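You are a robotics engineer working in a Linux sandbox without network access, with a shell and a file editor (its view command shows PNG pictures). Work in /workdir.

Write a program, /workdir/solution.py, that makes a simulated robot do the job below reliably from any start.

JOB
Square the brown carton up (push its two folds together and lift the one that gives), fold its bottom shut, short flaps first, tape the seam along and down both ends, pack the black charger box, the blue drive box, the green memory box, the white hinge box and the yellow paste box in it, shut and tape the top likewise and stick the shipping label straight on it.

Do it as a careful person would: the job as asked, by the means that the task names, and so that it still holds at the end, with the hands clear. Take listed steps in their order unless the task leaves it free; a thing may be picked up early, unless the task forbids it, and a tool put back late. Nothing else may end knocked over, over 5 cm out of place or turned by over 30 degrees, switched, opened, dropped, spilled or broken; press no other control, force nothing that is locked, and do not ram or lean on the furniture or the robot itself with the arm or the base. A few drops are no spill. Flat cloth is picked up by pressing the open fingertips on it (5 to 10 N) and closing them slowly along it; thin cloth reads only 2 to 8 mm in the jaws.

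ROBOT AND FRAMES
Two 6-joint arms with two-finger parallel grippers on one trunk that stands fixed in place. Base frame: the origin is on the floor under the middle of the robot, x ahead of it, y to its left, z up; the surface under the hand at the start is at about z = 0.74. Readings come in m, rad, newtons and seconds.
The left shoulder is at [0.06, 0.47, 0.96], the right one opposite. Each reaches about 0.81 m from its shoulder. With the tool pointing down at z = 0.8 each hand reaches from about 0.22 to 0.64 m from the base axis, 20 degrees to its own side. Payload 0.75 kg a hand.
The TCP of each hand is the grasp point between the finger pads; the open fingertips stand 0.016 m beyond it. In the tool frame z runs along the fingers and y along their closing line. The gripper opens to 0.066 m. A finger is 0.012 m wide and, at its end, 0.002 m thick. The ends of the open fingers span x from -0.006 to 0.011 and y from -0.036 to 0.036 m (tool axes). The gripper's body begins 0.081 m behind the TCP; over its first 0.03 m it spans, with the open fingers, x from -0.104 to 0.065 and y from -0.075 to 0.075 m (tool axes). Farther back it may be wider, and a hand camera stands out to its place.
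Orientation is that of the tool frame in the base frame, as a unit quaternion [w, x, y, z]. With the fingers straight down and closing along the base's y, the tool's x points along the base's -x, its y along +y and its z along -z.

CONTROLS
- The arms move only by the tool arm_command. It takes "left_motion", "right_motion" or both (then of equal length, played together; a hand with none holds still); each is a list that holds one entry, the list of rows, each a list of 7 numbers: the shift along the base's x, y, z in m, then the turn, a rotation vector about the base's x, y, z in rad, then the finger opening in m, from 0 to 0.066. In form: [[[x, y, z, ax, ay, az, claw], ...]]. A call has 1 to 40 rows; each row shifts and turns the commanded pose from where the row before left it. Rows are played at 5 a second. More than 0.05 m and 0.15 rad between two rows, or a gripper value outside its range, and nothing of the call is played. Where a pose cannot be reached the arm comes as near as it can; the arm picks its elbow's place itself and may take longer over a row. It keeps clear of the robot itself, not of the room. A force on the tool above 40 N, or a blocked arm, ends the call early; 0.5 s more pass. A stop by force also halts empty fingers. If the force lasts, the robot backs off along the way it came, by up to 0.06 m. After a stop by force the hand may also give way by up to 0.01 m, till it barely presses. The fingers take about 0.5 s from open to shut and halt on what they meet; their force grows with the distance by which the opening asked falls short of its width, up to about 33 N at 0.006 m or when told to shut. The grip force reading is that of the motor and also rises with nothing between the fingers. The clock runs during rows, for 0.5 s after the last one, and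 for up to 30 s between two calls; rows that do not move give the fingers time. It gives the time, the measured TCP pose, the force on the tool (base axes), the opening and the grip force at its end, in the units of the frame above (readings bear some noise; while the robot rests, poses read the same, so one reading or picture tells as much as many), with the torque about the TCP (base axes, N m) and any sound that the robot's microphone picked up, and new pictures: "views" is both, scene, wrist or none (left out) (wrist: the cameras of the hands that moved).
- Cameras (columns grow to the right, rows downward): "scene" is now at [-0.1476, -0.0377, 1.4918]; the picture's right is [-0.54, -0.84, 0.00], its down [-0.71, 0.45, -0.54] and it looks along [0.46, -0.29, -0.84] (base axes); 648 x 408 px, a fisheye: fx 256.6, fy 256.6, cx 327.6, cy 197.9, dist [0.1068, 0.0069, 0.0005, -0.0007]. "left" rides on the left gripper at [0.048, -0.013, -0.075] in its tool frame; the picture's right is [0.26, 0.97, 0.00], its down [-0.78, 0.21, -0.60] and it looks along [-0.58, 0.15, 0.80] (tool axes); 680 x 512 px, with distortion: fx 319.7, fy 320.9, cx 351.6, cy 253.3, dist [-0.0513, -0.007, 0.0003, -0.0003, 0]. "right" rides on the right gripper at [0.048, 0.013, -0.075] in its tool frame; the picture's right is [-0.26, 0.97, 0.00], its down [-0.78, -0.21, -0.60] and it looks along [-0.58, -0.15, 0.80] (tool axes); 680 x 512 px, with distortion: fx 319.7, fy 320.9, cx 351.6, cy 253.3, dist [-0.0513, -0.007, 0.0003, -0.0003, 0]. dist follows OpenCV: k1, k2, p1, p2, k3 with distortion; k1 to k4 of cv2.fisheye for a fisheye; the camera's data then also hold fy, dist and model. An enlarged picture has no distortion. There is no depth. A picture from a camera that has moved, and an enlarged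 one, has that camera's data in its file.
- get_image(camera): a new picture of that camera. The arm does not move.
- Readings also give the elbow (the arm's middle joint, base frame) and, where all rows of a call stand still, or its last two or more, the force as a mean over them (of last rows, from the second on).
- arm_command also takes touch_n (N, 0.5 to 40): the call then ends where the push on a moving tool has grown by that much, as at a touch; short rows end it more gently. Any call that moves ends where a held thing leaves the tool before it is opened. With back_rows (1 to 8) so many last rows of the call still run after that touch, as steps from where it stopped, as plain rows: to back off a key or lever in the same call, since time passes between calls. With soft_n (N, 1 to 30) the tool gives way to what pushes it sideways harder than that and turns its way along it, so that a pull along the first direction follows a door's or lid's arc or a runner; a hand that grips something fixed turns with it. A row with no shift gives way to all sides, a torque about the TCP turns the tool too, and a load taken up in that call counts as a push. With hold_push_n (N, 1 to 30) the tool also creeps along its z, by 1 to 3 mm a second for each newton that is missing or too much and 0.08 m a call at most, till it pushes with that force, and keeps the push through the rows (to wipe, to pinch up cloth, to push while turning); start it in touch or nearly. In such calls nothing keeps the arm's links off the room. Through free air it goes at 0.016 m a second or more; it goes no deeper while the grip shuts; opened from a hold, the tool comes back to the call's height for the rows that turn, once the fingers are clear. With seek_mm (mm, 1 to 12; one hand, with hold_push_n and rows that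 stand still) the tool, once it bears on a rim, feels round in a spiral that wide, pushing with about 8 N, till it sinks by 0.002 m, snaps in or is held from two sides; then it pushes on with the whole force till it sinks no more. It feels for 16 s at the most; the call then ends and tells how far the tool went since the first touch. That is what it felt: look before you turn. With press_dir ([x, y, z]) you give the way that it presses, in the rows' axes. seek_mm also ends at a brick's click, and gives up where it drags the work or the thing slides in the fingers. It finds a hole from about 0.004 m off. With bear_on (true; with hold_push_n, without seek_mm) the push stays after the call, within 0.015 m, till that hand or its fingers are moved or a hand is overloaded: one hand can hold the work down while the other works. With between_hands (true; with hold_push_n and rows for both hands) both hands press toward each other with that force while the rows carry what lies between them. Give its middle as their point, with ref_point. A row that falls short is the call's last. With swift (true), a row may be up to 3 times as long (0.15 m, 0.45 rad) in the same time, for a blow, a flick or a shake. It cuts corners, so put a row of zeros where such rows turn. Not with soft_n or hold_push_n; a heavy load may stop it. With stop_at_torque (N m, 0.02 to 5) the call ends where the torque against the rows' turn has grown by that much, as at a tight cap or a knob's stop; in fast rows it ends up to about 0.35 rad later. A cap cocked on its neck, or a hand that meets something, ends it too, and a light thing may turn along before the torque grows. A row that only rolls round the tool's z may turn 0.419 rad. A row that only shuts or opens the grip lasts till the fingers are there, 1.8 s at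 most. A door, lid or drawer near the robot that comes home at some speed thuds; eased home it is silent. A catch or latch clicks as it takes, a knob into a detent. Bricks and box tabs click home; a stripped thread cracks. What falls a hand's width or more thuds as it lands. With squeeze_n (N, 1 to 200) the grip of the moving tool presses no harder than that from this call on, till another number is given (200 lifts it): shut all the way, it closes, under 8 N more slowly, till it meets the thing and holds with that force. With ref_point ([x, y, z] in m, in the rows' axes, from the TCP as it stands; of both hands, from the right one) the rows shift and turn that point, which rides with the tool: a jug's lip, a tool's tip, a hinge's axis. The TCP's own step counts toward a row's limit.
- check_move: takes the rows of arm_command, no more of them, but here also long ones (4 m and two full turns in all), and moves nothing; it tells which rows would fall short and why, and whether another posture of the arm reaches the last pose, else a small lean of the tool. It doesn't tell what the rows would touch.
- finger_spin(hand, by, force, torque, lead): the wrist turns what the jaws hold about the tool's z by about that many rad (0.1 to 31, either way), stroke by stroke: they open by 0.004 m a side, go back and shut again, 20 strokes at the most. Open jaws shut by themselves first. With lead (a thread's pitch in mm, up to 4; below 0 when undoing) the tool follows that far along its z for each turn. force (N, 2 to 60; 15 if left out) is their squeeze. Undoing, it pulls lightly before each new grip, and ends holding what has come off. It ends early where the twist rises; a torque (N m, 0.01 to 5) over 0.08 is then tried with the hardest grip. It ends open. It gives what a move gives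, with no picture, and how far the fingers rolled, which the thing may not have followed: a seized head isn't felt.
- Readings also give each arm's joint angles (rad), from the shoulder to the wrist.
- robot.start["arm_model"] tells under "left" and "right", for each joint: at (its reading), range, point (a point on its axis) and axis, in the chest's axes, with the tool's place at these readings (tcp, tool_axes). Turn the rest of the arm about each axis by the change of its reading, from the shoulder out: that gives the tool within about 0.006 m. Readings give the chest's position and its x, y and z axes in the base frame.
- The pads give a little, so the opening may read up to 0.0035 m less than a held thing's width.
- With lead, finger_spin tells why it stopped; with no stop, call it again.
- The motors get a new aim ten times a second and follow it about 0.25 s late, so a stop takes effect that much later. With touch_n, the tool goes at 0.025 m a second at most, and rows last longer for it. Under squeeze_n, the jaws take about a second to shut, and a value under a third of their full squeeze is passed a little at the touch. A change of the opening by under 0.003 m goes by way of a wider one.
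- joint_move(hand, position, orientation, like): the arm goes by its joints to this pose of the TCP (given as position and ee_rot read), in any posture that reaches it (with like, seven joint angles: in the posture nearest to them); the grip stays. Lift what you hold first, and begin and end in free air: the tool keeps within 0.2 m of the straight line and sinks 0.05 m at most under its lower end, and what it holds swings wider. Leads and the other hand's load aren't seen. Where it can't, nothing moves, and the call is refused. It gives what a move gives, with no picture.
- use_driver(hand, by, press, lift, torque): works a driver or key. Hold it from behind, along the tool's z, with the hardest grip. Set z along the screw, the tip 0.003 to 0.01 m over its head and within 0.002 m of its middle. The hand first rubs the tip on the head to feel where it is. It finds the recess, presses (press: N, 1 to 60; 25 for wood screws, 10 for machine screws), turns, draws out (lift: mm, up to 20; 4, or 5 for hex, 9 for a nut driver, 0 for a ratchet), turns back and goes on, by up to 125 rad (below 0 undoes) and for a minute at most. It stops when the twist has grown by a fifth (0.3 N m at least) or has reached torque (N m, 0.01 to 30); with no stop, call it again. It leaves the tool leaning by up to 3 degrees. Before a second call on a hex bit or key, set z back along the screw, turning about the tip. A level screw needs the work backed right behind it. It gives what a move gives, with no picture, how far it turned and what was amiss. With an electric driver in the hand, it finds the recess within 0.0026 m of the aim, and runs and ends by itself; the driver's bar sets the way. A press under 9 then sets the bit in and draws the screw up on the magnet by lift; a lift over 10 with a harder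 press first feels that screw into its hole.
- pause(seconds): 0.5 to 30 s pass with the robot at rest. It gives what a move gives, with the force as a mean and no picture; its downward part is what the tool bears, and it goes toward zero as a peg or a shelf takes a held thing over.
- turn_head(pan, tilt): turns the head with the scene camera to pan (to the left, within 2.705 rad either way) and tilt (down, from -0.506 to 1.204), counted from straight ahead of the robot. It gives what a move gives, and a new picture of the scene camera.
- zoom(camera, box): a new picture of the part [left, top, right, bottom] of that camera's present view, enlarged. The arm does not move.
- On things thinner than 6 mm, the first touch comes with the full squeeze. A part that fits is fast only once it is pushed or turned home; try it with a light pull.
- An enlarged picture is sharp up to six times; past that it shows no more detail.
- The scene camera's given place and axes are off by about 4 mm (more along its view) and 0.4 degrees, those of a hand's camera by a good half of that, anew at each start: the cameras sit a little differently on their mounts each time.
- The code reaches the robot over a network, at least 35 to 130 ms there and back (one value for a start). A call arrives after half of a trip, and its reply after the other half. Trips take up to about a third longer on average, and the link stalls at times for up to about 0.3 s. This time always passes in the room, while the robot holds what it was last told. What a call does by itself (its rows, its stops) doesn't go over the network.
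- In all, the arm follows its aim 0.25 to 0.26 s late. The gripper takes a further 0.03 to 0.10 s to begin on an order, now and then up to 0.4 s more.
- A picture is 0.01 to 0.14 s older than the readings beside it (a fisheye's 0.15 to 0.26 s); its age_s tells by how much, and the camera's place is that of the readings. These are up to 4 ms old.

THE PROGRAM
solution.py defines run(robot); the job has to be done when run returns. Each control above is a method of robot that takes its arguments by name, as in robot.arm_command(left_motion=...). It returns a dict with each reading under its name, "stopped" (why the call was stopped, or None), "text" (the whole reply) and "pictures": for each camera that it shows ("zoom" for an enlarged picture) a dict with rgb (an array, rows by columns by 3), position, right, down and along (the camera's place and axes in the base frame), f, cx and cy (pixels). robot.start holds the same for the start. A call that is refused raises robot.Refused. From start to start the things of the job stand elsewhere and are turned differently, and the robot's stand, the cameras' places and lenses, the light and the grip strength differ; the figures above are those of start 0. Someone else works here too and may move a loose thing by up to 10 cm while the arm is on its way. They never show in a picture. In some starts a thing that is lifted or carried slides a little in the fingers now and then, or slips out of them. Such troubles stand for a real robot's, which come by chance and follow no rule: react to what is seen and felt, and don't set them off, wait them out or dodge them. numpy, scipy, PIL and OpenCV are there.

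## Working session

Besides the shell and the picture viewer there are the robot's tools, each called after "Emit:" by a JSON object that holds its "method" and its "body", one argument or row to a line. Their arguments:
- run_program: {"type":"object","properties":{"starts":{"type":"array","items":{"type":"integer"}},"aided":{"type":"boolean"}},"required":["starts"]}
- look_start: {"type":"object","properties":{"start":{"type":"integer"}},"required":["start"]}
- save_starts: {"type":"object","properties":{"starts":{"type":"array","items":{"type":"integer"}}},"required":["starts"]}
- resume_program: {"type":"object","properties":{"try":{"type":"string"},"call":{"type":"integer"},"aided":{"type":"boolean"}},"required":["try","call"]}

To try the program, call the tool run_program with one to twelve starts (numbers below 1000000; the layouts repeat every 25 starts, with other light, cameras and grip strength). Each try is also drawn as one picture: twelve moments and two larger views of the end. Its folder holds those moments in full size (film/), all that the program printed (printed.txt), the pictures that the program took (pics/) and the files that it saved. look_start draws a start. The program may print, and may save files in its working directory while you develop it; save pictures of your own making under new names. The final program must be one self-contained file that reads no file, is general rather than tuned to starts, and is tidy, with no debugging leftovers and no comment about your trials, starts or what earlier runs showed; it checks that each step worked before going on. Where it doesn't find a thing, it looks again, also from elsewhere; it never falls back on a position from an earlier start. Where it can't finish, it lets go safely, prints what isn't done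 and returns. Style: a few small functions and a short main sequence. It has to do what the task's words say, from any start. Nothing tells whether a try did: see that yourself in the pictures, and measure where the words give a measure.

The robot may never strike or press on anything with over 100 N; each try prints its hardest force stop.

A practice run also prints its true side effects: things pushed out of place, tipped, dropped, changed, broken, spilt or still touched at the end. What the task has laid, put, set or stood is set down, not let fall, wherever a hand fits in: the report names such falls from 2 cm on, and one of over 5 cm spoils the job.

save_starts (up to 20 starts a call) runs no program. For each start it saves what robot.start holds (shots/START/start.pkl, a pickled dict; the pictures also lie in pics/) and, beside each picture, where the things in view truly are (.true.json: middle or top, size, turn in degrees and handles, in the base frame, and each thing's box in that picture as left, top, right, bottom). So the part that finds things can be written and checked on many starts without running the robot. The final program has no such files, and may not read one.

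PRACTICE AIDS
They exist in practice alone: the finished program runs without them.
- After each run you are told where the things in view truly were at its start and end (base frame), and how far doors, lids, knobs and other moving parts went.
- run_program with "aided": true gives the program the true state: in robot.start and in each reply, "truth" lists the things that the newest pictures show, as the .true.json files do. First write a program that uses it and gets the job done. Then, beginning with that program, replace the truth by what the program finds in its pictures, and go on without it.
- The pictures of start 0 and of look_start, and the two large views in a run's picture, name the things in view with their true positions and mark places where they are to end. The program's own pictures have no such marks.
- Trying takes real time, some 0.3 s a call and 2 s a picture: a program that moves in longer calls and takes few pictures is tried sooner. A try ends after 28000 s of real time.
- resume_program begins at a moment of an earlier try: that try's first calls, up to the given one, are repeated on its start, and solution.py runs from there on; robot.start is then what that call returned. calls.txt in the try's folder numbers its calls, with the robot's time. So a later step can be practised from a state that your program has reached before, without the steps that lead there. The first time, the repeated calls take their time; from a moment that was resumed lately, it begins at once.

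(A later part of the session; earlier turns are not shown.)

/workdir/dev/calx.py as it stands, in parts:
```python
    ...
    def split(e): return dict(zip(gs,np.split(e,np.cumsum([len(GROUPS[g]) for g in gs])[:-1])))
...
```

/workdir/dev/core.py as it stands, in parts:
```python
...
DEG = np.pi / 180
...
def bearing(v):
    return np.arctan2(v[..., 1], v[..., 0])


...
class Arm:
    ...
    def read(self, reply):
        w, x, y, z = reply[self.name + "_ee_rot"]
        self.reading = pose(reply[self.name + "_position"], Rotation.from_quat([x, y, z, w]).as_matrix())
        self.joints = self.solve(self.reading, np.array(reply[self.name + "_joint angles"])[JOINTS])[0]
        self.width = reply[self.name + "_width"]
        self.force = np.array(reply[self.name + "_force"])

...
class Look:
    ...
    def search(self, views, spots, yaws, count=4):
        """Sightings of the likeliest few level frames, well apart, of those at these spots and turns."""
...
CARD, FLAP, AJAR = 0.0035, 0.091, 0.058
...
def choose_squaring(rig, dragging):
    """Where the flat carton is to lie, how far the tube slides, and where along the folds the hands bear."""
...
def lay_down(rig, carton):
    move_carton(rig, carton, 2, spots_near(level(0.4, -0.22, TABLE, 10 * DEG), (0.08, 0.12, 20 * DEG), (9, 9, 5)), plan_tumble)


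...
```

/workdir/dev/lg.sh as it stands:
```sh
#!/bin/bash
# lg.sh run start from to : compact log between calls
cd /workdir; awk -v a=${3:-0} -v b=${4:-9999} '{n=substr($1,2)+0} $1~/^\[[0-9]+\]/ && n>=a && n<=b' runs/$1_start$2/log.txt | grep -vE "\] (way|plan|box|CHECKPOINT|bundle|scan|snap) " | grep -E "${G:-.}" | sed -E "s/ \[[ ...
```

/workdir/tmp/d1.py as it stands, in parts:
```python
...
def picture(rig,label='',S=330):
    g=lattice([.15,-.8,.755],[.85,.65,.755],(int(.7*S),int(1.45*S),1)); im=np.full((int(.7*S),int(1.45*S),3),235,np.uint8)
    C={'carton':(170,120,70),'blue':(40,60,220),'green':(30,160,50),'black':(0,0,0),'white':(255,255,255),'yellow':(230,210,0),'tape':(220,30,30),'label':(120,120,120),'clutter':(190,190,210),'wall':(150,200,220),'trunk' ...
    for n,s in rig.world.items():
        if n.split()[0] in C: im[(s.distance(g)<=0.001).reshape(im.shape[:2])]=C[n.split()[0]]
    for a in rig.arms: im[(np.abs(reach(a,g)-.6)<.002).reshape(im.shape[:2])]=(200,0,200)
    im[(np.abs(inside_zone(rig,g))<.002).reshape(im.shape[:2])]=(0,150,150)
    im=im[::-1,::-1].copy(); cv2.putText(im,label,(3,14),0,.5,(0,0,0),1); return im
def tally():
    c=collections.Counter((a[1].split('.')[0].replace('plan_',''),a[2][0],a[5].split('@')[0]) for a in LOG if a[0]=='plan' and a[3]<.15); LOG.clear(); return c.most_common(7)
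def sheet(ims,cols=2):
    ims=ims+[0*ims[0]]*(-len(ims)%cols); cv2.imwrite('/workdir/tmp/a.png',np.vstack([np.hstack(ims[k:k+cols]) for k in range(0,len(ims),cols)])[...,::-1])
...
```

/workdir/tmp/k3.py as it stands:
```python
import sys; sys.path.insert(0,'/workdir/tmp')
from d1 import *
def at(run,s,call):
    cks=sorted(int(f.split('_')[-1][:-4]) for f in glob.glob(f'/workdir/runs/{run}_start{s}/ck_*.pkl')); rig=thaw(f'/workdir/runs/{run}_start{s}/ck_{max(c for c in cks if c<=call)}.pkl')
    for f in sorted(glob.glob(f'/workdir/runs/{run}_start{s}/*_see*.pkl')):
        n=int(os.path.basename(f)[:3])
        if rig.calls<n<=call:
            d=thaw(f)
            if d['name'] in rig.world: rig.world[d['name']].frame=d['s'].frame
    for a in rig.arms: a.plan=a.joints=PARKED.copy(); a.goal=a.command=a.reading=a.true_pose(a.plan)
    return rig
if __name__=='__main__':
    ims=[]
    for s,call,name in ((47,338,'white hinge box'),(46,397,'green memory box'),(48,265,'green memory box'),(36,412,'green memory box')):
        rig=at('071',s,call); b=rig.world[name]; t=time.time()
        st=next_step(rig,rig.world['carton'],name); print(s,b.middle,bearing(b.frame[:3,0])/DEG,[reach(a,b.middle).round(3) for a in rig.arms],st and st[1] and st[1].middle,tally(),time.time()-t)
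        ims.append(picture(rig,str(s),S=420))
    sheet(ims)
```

```bash
cd /workdir; ls runs/073_start58/film runs/073_start64/film | head -30; python3 - <<'E'
import cv2,glob,numpy as np
rows=[]
for s in (58,64):
    fs=sorted(glob.glob(f'/workdir/runs/073_start{s}/film/*.png'))
    ims=[cv2.imread(f) for f in fs]; print(len(ims),ims[0].shape)
    h,w=ims[0].shape[:2]
    sel=[cv2.resize(im[int(h*.25):int(h*.8),int(w*.3):int(w*.85)],(450,283)) for im in ims[4:12]]
    rows+=[np.hstack(sel[:4]),np.hstack(sel[4:])]
cv2.imwrite('/workdir/tmp/a.png',np.vstack(rows))
E
```

```text
runs/073_start58/film:
00_0s.png
01_11s.png
02_19s.png
03_36s.png
04_51s.png
05_60s.png
06_77s.png
07_83s.png
08_100s.png
09_118s.png
10_140s.png
11_159s.png

runs/073_start64/film:
00_0s.png
01_14s.png
02_24s.png
03_39s.png
04_50s.png
05_66s.png
06_73s.png
07_91s.png
08_113s.png
09_129s.png
10_159s.png
11_189s.png
12 (400, 640, 3)
12 (400, 640, 3)
```

View /workdir/tmp/a.png

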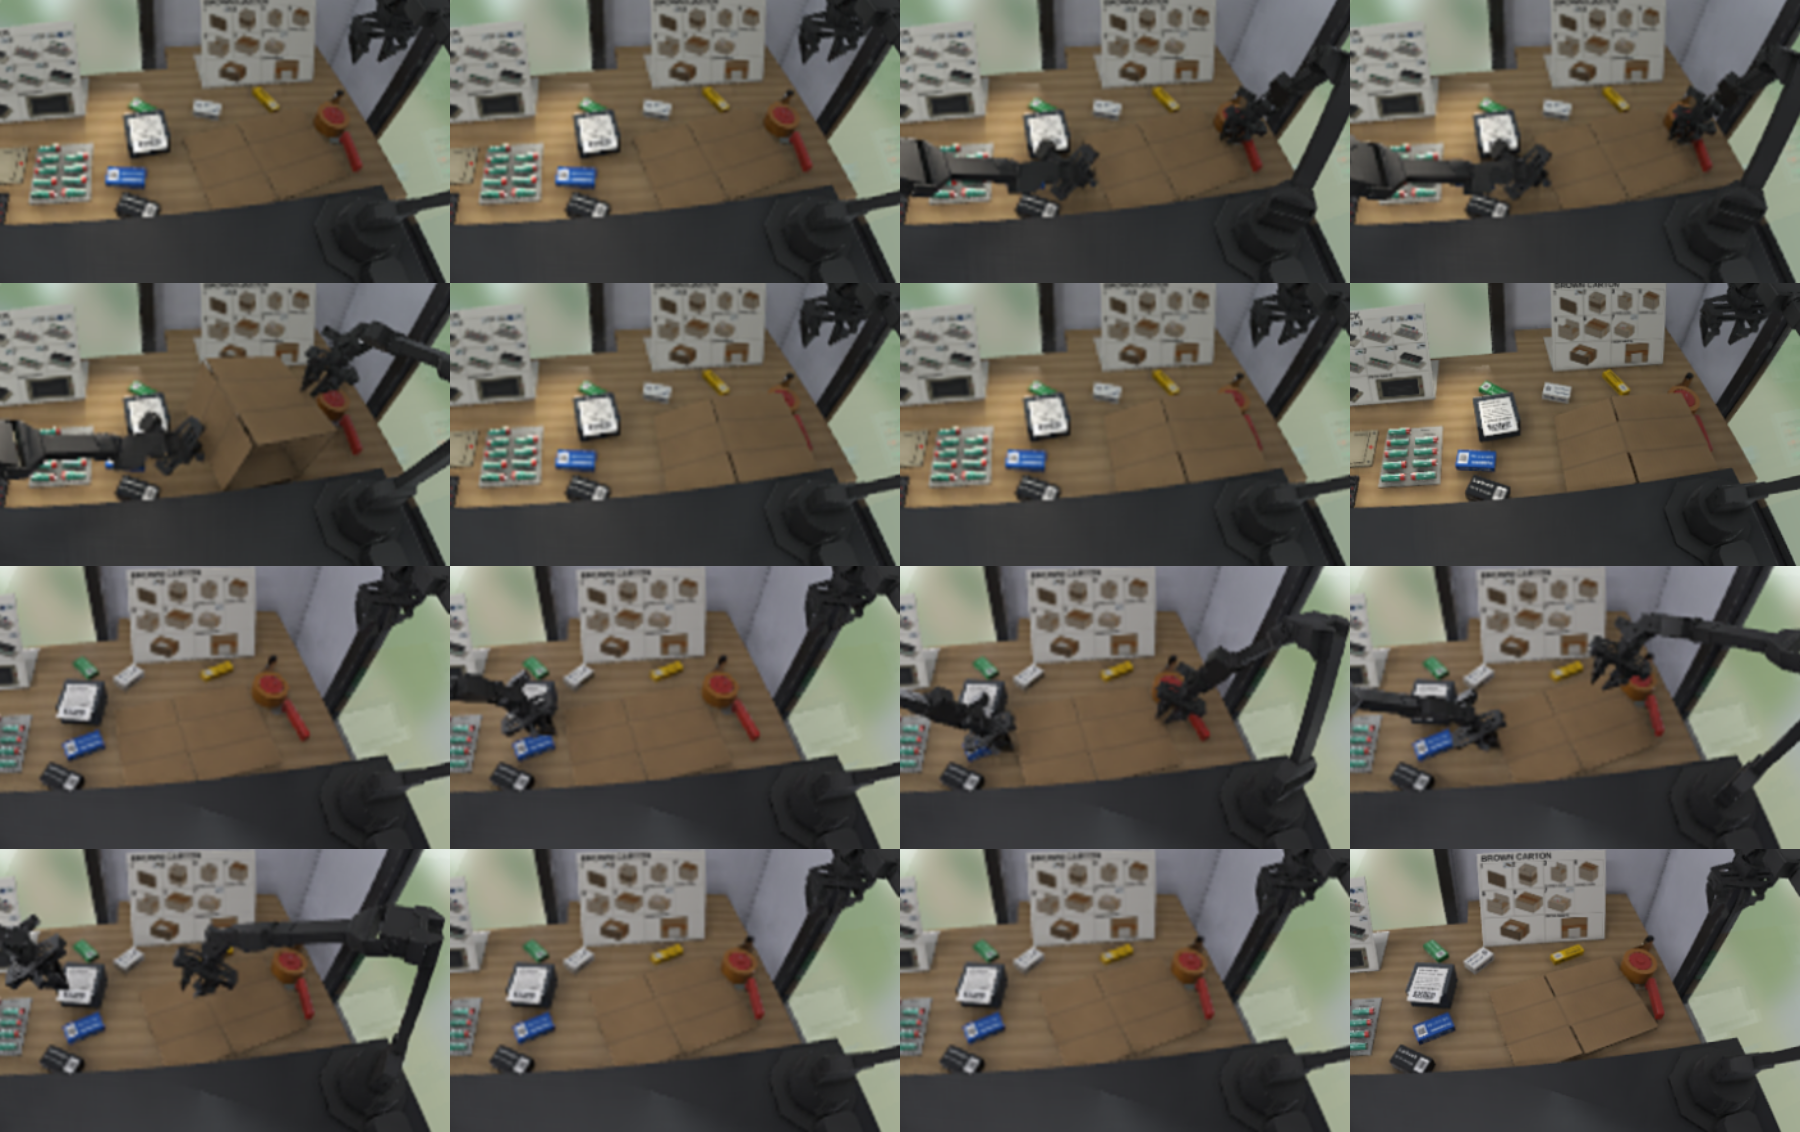

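```bash
cd /workdir/tmp; cat > k8.py <<'E'
import re,glob
for f in sorted(glob.glob('/workdir/runs/07[013]_start*/log.txt')):
    L=open(f).read().split('STEP 1 ')[0].split('STEP 0')[1].splitlines()
    ks=[k for k,l in enumerate(L) if 'plan_squaring.<locals>.right_run' in l]
    T=[l for l in L[ks[-1]:] if re.match(r'\[\d+\] t\d',l)]
    if len(T)<8:
        ks=[k for k in ks if L[k].startswith('[43]')]; T=[l for l in L[ks[-1]:] if re.match(r'\[\d+\] t\d',l)]
    E=lambda l,s:(lambda m:m and [int(x) for x in m.group(1).split()]+[int(x) for x in m.group(2).split()])(re.search(s+r' p\[[^]]*\] e\[([^]]*)\] r\S+ F\[([^]]*)\]',l))
    out=[]
    for l in T[3:9]:
        a,b=E(l,'L'),E(l,'R'); out.append('%s|%s'%tuple('%d,%d F%d,%d'%(x[1],x[2],x[4],x[5]) if x else '-' for x in(a,b)))
    print(f[14:25].replace('_start',''),L[ks[-1]-1].split('left')[-1][:5],'  '.join(out))
E
python3 k8.py | grep -E "^07[13]"; cat > k9.py <<'E'
from k3 import *
rig=at('073',64,61); c=rig.world['carton']; print(c.frame[:3,3],bearing(c.frame[:3,0])/DEG)
im=picture(rig,'64',420); t=time.time()
try: print(choose_squaring(rig,True))
except Failed as e: print(e,tally(),time.time()-t)
r2=at('073',59,226); r2.world['carton'].flaps=CARD; t=time.time()
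im2=picture(r2,'59',420)
try: lay_down(r2,r2.world['carton'])
except Failed as e: print(e,tally(),time.time()-t)
print(at('073',64,46).world['carton'].frame[:3,3],bearing(at('073',64,46).world['carton'].frame[:3,0])/DEG)
sheet([im,im2])
E
python3 k9.py
```

```text
[ 0.354 -0.12   0.74 ] 13.495926358559473
the arms have no room to work [(('sweep', '-', 'trunk'), 233), (('sweep', '-', 'tape '), 155), (('squaring', 'r', 'end/tape '), 68), (('sweep', '-', 'label'), 10), (('clasp', 'l', 'body/label'), 4), (('clasp', 'l', 'link/label'), 3)] 123.38811564445496
the arms have no room to work [(('clasp', 'r', 'q5'), 349), (('clasp', 'r', 'body/tape '), 9)] 71.59782814979553
[ 0.341 -0.034  0.74 ] 7.122400850541891Traceback (most recent call last):
  File "/workdir/tmp/k8.py", line 7, in <module>
    ks=[k for k in ks if L[k].startswith('[43]')]; T=[l for l in L[ks[-1]:] if re.match(r'\[\d+\] t\d',l)]
                                                                   ~~^^^^
IndexError: list index out of range
```

View /workdir/tmp/a.png

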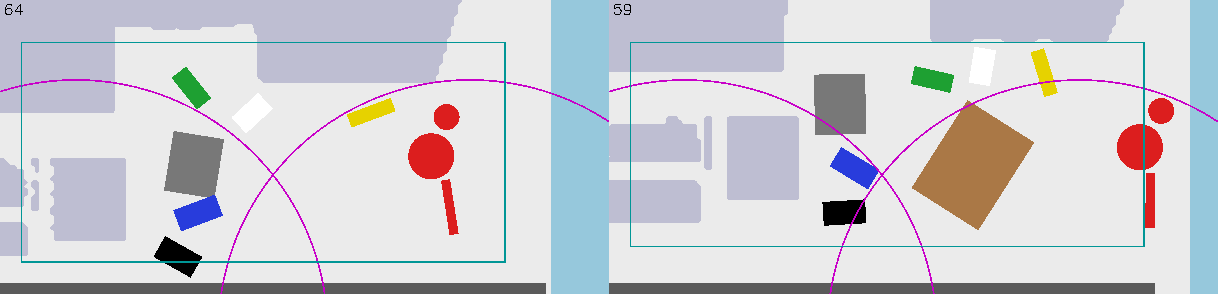

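```bash
cd /workdir; G="SEE carton|ROLL|room|STEP|no rip" W=120 dev/lg.sh 073 59 60 225 | sed -E 's/ lean.*//' | awk '!/ROLL/ || NR%1==0' | cut -c1-105 | sed -n '1,200p' | grep -vE "moved -?[01] -?[01] 0 \.[0-9] " | head -70; cd tmp; sed -i 's/07\[013\]/07[13]/; s/    if len(T)<8:/    if not [1 for k in ks if L[k].startswith("[43]")]: continue\n    if len(T)<8:/' k8.py; python3 k8.py
```

```text
[61] STEP 1 turn it bottom up
[62] room .432
[84] SEE carton h .16 .52 moved -4 -0 0 .1 err -1 1 0 .2
[85] STEP 2 fold the bottom short flaps
[101] STEP 3 fold the bottom long flaps
[119] SEE carton h .09 .42 moved 4 3 0 .5 err -1 2 0 .2
[121] STEP 4 tape the bottom
[138] ROLL want [4. -158. -34.] got [. -158. -38.] w18.9 T-.15 
[139] ROLL want [4. -141. -38.] got [1. -141. -40.] w18.9 T-.16 
[141] SEE carton lh .11 .48 moved -1 -4 0 1.3 err -2 1 0 1.3
[142] ROLL want [4. -138. -38.] got [1. -139. -41.] w18.9 T-.17 
[143] ROLL want [6. -128. -31.] got [4. -126. -33.] w19.9 T-.93 rip
[144] ROLL want [6. -126. 4.] got [6. -126. .] w19.9 T-1.04 rip
[145] ROLL want [3. -106. 30.] got [1. -106. 27.] w19.6 T.06 
[146] ROLL want [3. -106. 23.] got [2. -107. 21.] w19.3 T.09 
[150] ROLL want [3. -106. 20.] got [1. -105. 18.] w19.3 T.00 
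[151] ROLL want [1. -113. 14.] got [2. -113. 15.] w18.9 T.38 rip
[152] ROLL want [2. -76. 15.] got [1. -79. 15.] w19.3 T.29 rip
[153] ROLL want [3. -71. 21.] got [-. -73. 18.] w19.3 T-.05 
[157] ROLL want [3. -58. 23.] got [1. -61. 22.] w19.3 T.05 
[159] SEE carton lh .15 .48 moved 3 0 0 1.3 err 1 0 0 .1
[161] ROLL want [3. -58. 20.] got [. -59. 18.] w19.3 T.09 
[162] ROLL want [2. -62. 16.] got [3. -62. 17.] w19.3 T.37 
[163] ROLL want [2. -62. 16.] got [4. -63. 17.] w19.3 T.37 
[164] ROLL want [2. -63. 16.] got [3. -65. 16.] w19.3 T.35 
[165] ROLL want [2. -63. 16.] got [3. -66. 16.] w19.3 T.42 
[166] ROLL want [3. -58. 23.] got [1. -62. 20.] w19.3 T.01 
[167] ROLL want [10. -58. 23.] got [8. -58. 22.] w19.3 T.07 
[171] ROLL want [10. -58. 20.] got [8. -58. 18.] w19.3 T.17 
[172] ROLL want [9. -62. 16.] got [10. -60. 17.] w19.3 T.41 
[173] ROLL want [9. -62. 16.] got [9. -60. 17.] w19.3 T.40 
[174] ROLL want [9. -63. 16.] got [9. -61. 17.] w19.3 T.44 
[175] ROLL want [9. -63. 16.] got [9. -62. 16.] w19.3 T.37 
[176] ROLL want [10. -58. 23.] got [8. -58. 24.] w19.3 T.03 
[177] ROLL want [-4. -58. 23.] got [-7. -60. 21.] w19.3 T.13 
[181] ROLL want [-4. -58. 20.] got [-7. -58. 20.] w19.3 T.11 
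[182] ROLL want [-5. -62. 16.] got [-6. -62. 16.] w19.3 T.40 
[183] ROLL want [-5. -62. 16.] got [-5. -63. 16.] w19.3 T.37 
[184] ROLL want [-5. -63. 16.] got [-5. -63. 16.] w19.3 T.46 
[185] ROLL want [-5. -64. 16.] got [-6. -64. 15.] w18.9 T.47 
[186] ROLL want [-4. -58. 23.] got [-6. -60. 23.] w18.9 T-.02 
[186] no rip at (np.float64(-.057), .016300000000000002, np.float64(-.5899999999999999))
[187] ROLL want [2. -26. 16.] got [-1. -31. 16.] w18.9 T.03 rip
[188] ROLL want [3. 10. 16.] got [1. 7. 16.] w18.9 T-.00 rip
[189] ROLL want [3. 47. 16.] got [2. 44. 16.] w18.9 T-.08 rip
[190] ROLL want [4. 84. 15.] got [2. 79. 16.] w19.0 T-.22 rip
[191] ROLL want [4. 120. 15.] got [3. 117. 13.] w19.1 T-.32 rip, rip
[192] ROLL want [2. 141. 17.] got [-1. 143. 13.] w19.0 T.46 
[193] ROLL want [2. 139. -6.] got [. 140. -7.] w19.0 T.43 
[197] ROLL want [2. 136. -6.] got [1. 137. -7.] w19.0 T.49 
[198] ROLL want [. 127. 1.] got [. 129. -1.] w20.0 T1.17 rip
[199] ROLL want [. 127. -32.] got [-1. 117. -31.] w20.1 T.66 
[200] ROLL want [2. 139. -40.] got [-. 141. -40.] w18.8 T.32 
[202] SEE carton lh .08 .39 moved 15 -0 0 6.1 err 2 -1 0 .3
[204] ROLL want [2. 136. -40.] got [. 142. -42.] w18.8 T.57 
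[205] ROLL want [. 126. -32.] got [-2. 119. -34.] w19.1 T.96 rip
[206] ROLL want [2. 181. 62.] got [1. 181. 61.] w18.8 T.27 snap
[216] SEE carton h .10 .43 moved 38 7 0 16.6 err -3 -2 0 .6
[224] STEP 5 lay it down
[225] room 0
[225] TROUBLE the arms have no room to work
07130  0.77 -1,2 F5,6|-1,2 F0,6  -2,5 F8,9|-1,5 F-1,9  1,-1 F18,7|-1,1 F-15,-2  0,-2 F10,3|5,9 F-9,11  5,-1 F14,6|-3,4 F-6,10  0,-1 F-4,0|-
07132  0.38 1,1 F2,2|1,2 F-3,12  1,4 F5,7|0,5 F-5,21  3,-1 F20,4|-1,-1 F-18,2  4,-2 F12,3|2,6 F-10,12  5,-1 F7,4|-1,5 F-4,11  4,0 F0,-2|-
07133  0.33 -1,2 F6,3|0,2 F0,10  -3,5 F8,6|0,4 F1,16  -1,2 F20,5|-3,2 F-18,-1  -2,5 F20,12|-5,6 F-12,14  -1,5 F17,7|4,7 F-2,16  0,0 F-5,-1|-
07136  0.8  -1,-1 F3,1|-  -|-3,0 F0,1  -1,0 F2,1|-1,0 F0,2  -1,2 F4,5|-1,2 F-4,15  -1,5 F7,10|-1,5 F-7,27  3,-1 F22,6|-2,-1 F-20,1
07137  0.87 1,2 F4,5|0,1 F-1,9  0,5 F6,10|-1,4 F-3,16  1,1 F19,8|1,-2 F-17,2  2,-2 F12,2|3,6 F-9,10  -2,-1 F6,3|7,7 F-3,12  2,-1 F-1,0|-
07139  0.42 2,1 F6,8|1,2 F-2,11  1,4 F10,12|1,5 F-8,25  2,1 F22,10|-3,-1 F-19,0  2,-2 F10,3|4,9 F-10,14  8,-1 F14,5|1,5 F-6,13  1,1 F-4,0|-
07144  0.42 -|-1,-3 F0,0  0,1 F2,2|2,0 F0,1  0,2 F4,3|1,1 F0,5  -1,5 F7,7|1,4 F-1,10  1,1 F19,7|-1,-1 F-18,0  1,-2 F6,4|-2,5 F-12,12
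07145  0.43 0,1 F3,3|0,2 F-2,12  -1,4 F4,6|0,5 F-6,26  4,-1 F21,7|-1,0 F-19,2  4,-2 F9,3|-2,5 F-11,14  1,1 F-1,-2|-  -|-3,7 F-8,15
07146  0.80 0,1 F4,3|-1,3 F-2,14  0,4 F5,6|-  2,-1 F20,5|0,0 F-18,4  4,-1 F9,4|-5,3 F-12,15  1,-1 F-3,-1|-  -|-3,8 F-9,15
07147  0.39 -1,2 F4,4|0,2 F-3,11  -1,5 F4,7|-1,5 F-6,17  1,2 F19,5|-1,-1 F-20,1  2,-1 F12,1|5,8 F-11,13  4,-1 F11,5|1,5 F-6,9  1,0 F-2,0|-
07148  0.35 0,2 F5,4|0,2 F-3,15  -1,5 F6,6|0,4 F-4,29  1,2 F24,7|-2,0 F-19,-2  3,0 F12,4|-2,5 F-14,16  8,-1 F19,7|1,5 F-7,15  -1,-1 F-4,-1|-
07149  0.48 0,1 F5,4|-1,2 F0,10  -1,4 F6,5|-2,5 F0,22  1,2 F20,5|-1,0 F-19,-2  2,5 F8,5|4,6 F-5,15  1,0 F-4,-1|-  -|-4,8 F-8,20
07351  0.36 1,1 F4,2|0,1 F0,5  1,2 F9,5|-1,4 F0,12  0,5 F8,6|-  1,0 F22,7|1,1 F-16,0  0,0 F17,5|-1,0 F-11,4  1,-2 F-3,-4|3,5 F-5,14
07356  0.50 0,1 F2,1|0,2 F-4,16  0,3 F5,6|0,5 F-7,23  3,0 F20,8|-2,-1 F-18,0  3,0 F16,8|-2,2 F-15,5  7,-1 F6,-2|-1,4 F-10,11  1,-1 F-2,-2|-
07358  0.22 1,1 F5,4|-1,2 F0,9  0,4 F5,6|-2,4 F0,14  2,2 F21,10|-6,2 F-20,-1  2,2 F20,8|-5,4 F-15,6  20,-2 F-6,2|18,6 F-2,2  0,0 F0,-2|18,6 F-3,3
07359  0.55 0,0 F5,2|-2,2 F-1,7  0,3 F7,4|-2,4 F0,13  0,1 F21,8|2,-1 F-16,-2  0,0 F11,5|0,1 F-12,4  3,-1 F3,-3|-5,3 F-9,10  2,0 F-4,0|-
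07361  0.39 -2,3 F2,5|1,2 F-2,11  -|1,5 F-5,22  3,-2 F21,9|-1,1 F-20,2  3,-2 F17,6|-2,2 F-14,5  9,-4 F13,3|-2,4 F-8,15  1,-2 F-3,0|-
07363  0.87 1,1 F3,3|2,3 F-2,12  0,4 F6,7|-  3,0 F21,10|-2,0 F-18,-3  3,0 F17,4|-3,1 F-16,6  5,-1 F5,-3|-3,4 F-12,13  0,-1 F-2,-1|-
07364  0.30 -1,1 F3,6|2,8 F-5,26  -2,3 F6,11|-  -15,3 F3,2|26,1 F1,0  -15,3 F0,0|19,-3 F-1,-3  -6,2 F1,0|6,-5 F0,0  0,1 F-3,0|-
07366  0.39 1,1 F4,2|0,2 F0,15  0,3 F6,3|0,5 F0,28  4,3 F21,8|-3,0 F-19,-3  4,2 F17,7|-4,2 F-15,6  6,-2 F0,-4|4,6 F-5,12  3,-1 F-4,0|-
07369  0.40 0,0 F3,4|1,2 F-2,9  0,3 F4,6|1,5 F-2,14  2,0 F20,8|0,0 F-18,1  2,0 F17,5|-3,0 F-15,5  5,-2 F4,-3|-2,5 F-10,11  2,2 F0,-2|-
07371  0.80 0,1 F4,4|0,2 F-4,15  0,4 F4,5|0,4 F-4,26  1,0 F18,9|1,-1 F-17,-1  1,0 F15,5|-2,0 F-13,4  7,-2 F6,-4|-1,4 F-11,15  1,0 F-2,0|-
07372  0.37 1,0 F3,3|-1,2 F-5,14  1,3 F6,9|-1,5 F-9,27  4,0 F21,8|0,0 F-17,3  3,0 F17,6|-2,1 F-14,5  8,-2 F12,5|0,4 F-5,12  3,0 F-2,-1|-
07373  0.34 1,1 F3,2|0,2 F-1,16  0,3 F4,4|0,5 F-4,28  1,0 F24,11|-3,0 F-20,-1  1,0 F14,5|-5,1 F-17,6  10,-2 F13,3|0,5 F-7,14  1,-1 F-5,1|-
```

```bash
cd /workdir; cat > tmp/k10.py <<'E'
import re,glob,sys
for f in sorted(glob.glob('/workdir/runs/%s_start*/log.txt'%sys.argv[1])):
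    s=open(f).read()
    for part in re.split(r'STEP \d+ ',s):
        if not part.startswith('tape the') or 'orange' not in part: continue
        hd=re.findall(r"plan_hold_down\S* left (\S+) (\{.*\})",part)[-1]
        ch=eval(hd[1]); after=part[part.rindex('plan_hold_down'):]; before=part[:part.rindex('plan_hold_down')]
        mv=lambda t:[m for m in re.findall(r'SEE carton \w+ \S+ \S+ moved (\S+) (\S+) \S+ (\S+)',t) if abs(float(m[0]))+abs(float(m[1]))>3 or float(m[2])>1]
        LF=re.findall(r' L p\[[^]]*\] e\[([^]]*)\] r\S+ F\[([^]]*)\]',after[:after.index('snap')])
        print(f.split('_start')[1][:2],part[9:12],hd[0][:4],list(ch.values()),'|',*[','.join(m) for m in mv(before)],'||',*[','.join(m) for m in mv(after)],'| L',' '.join(LF[-2][0].split()),'F',' '.join(LF[-2][1].split()))
E
python3 tmp/k10.py 073; G=" t[0-9]" W=200 dev/lg.sh 073 59 197 208
```

```text
51 bot 0.64 [55, -45, 0.075, 0.1, -90] | -2,-4,1.0 || 2,2,1.0 | L 2 2 -4 F 5 -5 21
51 top 0.67 [45, -45, 0.075, 0.1, -90] | || | L 1 2 -5 F -3 4 20
56 bot 0.67 [55, -45, 0.075, 0.08, -90] | -2,-3,0.9 || 3,-1,1.4 -3,1,1.5 | L 0 1 -4 F -3 1 19
56 top 0.71 [45, -45, 0.075, 0.08, -90] | || | L -2 1 -5 F 4 -6 20
59 bot 0.67 [45, -45, 0.075, 0.1, -90] | -1,-4,1.3 || 3,0,1.3 15,-0,6.1 38,7,16.6 | L 5 2 -3 F -1 2 19
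61 bot 0.64 [55, -45, 0.075, 0.1, -90] | -4,-1,1.1 || 4,-1,0.9 14,-1,5.0 | L 2 0 -3 F 2 -4 20
61 top 0.68 [45, -45, 0.075, 0.1, -90] | -3,1,0.7 || -1,1,1.1 | L 1 1 -5 F 0 -2 19
63 bot 0.64 [55, -45, 0.075, 0.1, -90] | -1,-3,1.2 || 23,-0,8.9 20,1,8.3 | L 4 2 -3 F 6 -6 18
63 top 0.61 [55, -45, 0.075, 0.1, 0] | -2,-2,0.3 || 3,-4,0.0 -4,5,0.6 | L 1 0 2 F -2 2 23
66 bot 0.64 [55, -45, 0.075, 0.1, -90] | 1,-5,1.3 || -1,-2,1.3 | L 0 1 -4 F -2 2 20
66 top 0.62 [55, -45, 0.075, 0.1, -90] | 2,-2,0.1 -3,1,0.8 || | L -1 1 -5 F 4 -4 20
69 bot 0.67 [55, -45, 0.075, 0.08, -90] | -2,-2,0.9 || 3,-0,1.2 -3,-1,1.5 | L 2 0 -4 F -2 0 18
69 top 0.67 [45, -45, 0.075, 0.1, -90] | 3,-4,0.0 -4,3,0.5 || | L 0 2 -5 F 3 -5 19
71 bot 0.64 [55, -45, 0.075, 0.1, -90] | -0,-4,1.1 || 3,0,1.9 -3,-0,2.1 | L 0 0 -2 F 3 -3 23
71 top 0.68 [45, -45, 0.075, 0.1, -90] | -2,-3,0.2 || | L 0 2 -4 F 0 -1 20
72 bot 0.64 [55, -45, 0.075, 0.08, 0] | -2,3,0.5 1,-4,1.0 || 0,2,1.7 | L 0 1 4 F -2 2 24
73 bot 0.64 [55, -45, 0.075, 0.1, -90] | -3,-3,0.9 || 2,2,1.0 | L 2 2 -4 F 3 -4 21
73 top 0.61 [55, -45, 0.075, 0.1, 0] | -2,-2,0.3 || | L -2 1 1 F -2 1 22
[197] t418 L p[.41 -.086 .945] e[0 0 -4] F[1 -1 20] w.1 R p[.252 .044 1.054] e[-1 1 -1] F[0 8 -6] w19.0 
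[198] t420 L p[.41 -.086 .945] e[0 0 -4] F[-2 1 20] w.1 R p[.254 .04 1.055] e[0 0 0] F[-3 13 -4] w20.0 heard: rip
[199] t422 L p[.411 -.086 .945] e[1 0 -4] F[-2 1 19] w.1 R p[.263 .034 1.021] e[8 -6 0] F[-2 2 -2] w20.1 
[200] t423 L p[.411 -.086 .945] e[1 0 -4] F[-2 2 20] w.1 R p[.248 .046 1.02 ] e[-2 1 0] F[1 -6 -4] w18.8 
[204] t428 L p[.411 -.086 .945] e[1 0 -4] F[-2 0 19] w.1 R p[.238 .024 1.019] e[-6 2 -1] F[-1 7 -6] w18.8 
[205] t429 L p[.414 -.084 .945] e[5 2 -3] F[-1 2 19] w.1 R p[.252 .015 1.017] e[7 -4 -3] F[-4 7 -6] w19.1 heard: rip
[206] t434 L p[.415 -.085 .945] e[5 1 -3] F[4 -3 22] w.1 R p[.275 -.015 1.188] e[0 1 -1] F[0 -6 -6] w18.8 heard: snap
[207] t437 L p[.415 -.083 .988] e[5 3 -5] F[-2 2 -3] w.1 
[208] t444 R p[.36 -.378 1.32 ] e[1 0 0] F[1 0 -5] w18.6 
```

```bash
cd /workdir; ls; wc -l src/*
```

```text
dev
pics
runs
shots
solution.py
src
start0
tmp
   237 src/10_geometry.py
   445 src/20_robot.py
   138 src/30_calibrate.py
    88 src/35_seeing.py
   157 src/40_things.py
   236 src/50_finding.py
   337 src/60_carton.py
   334 src/65_pack.py
   278 src/70_tape.py
   128 src/75_label.py
    83 src/90_main.py
  2461 total
```

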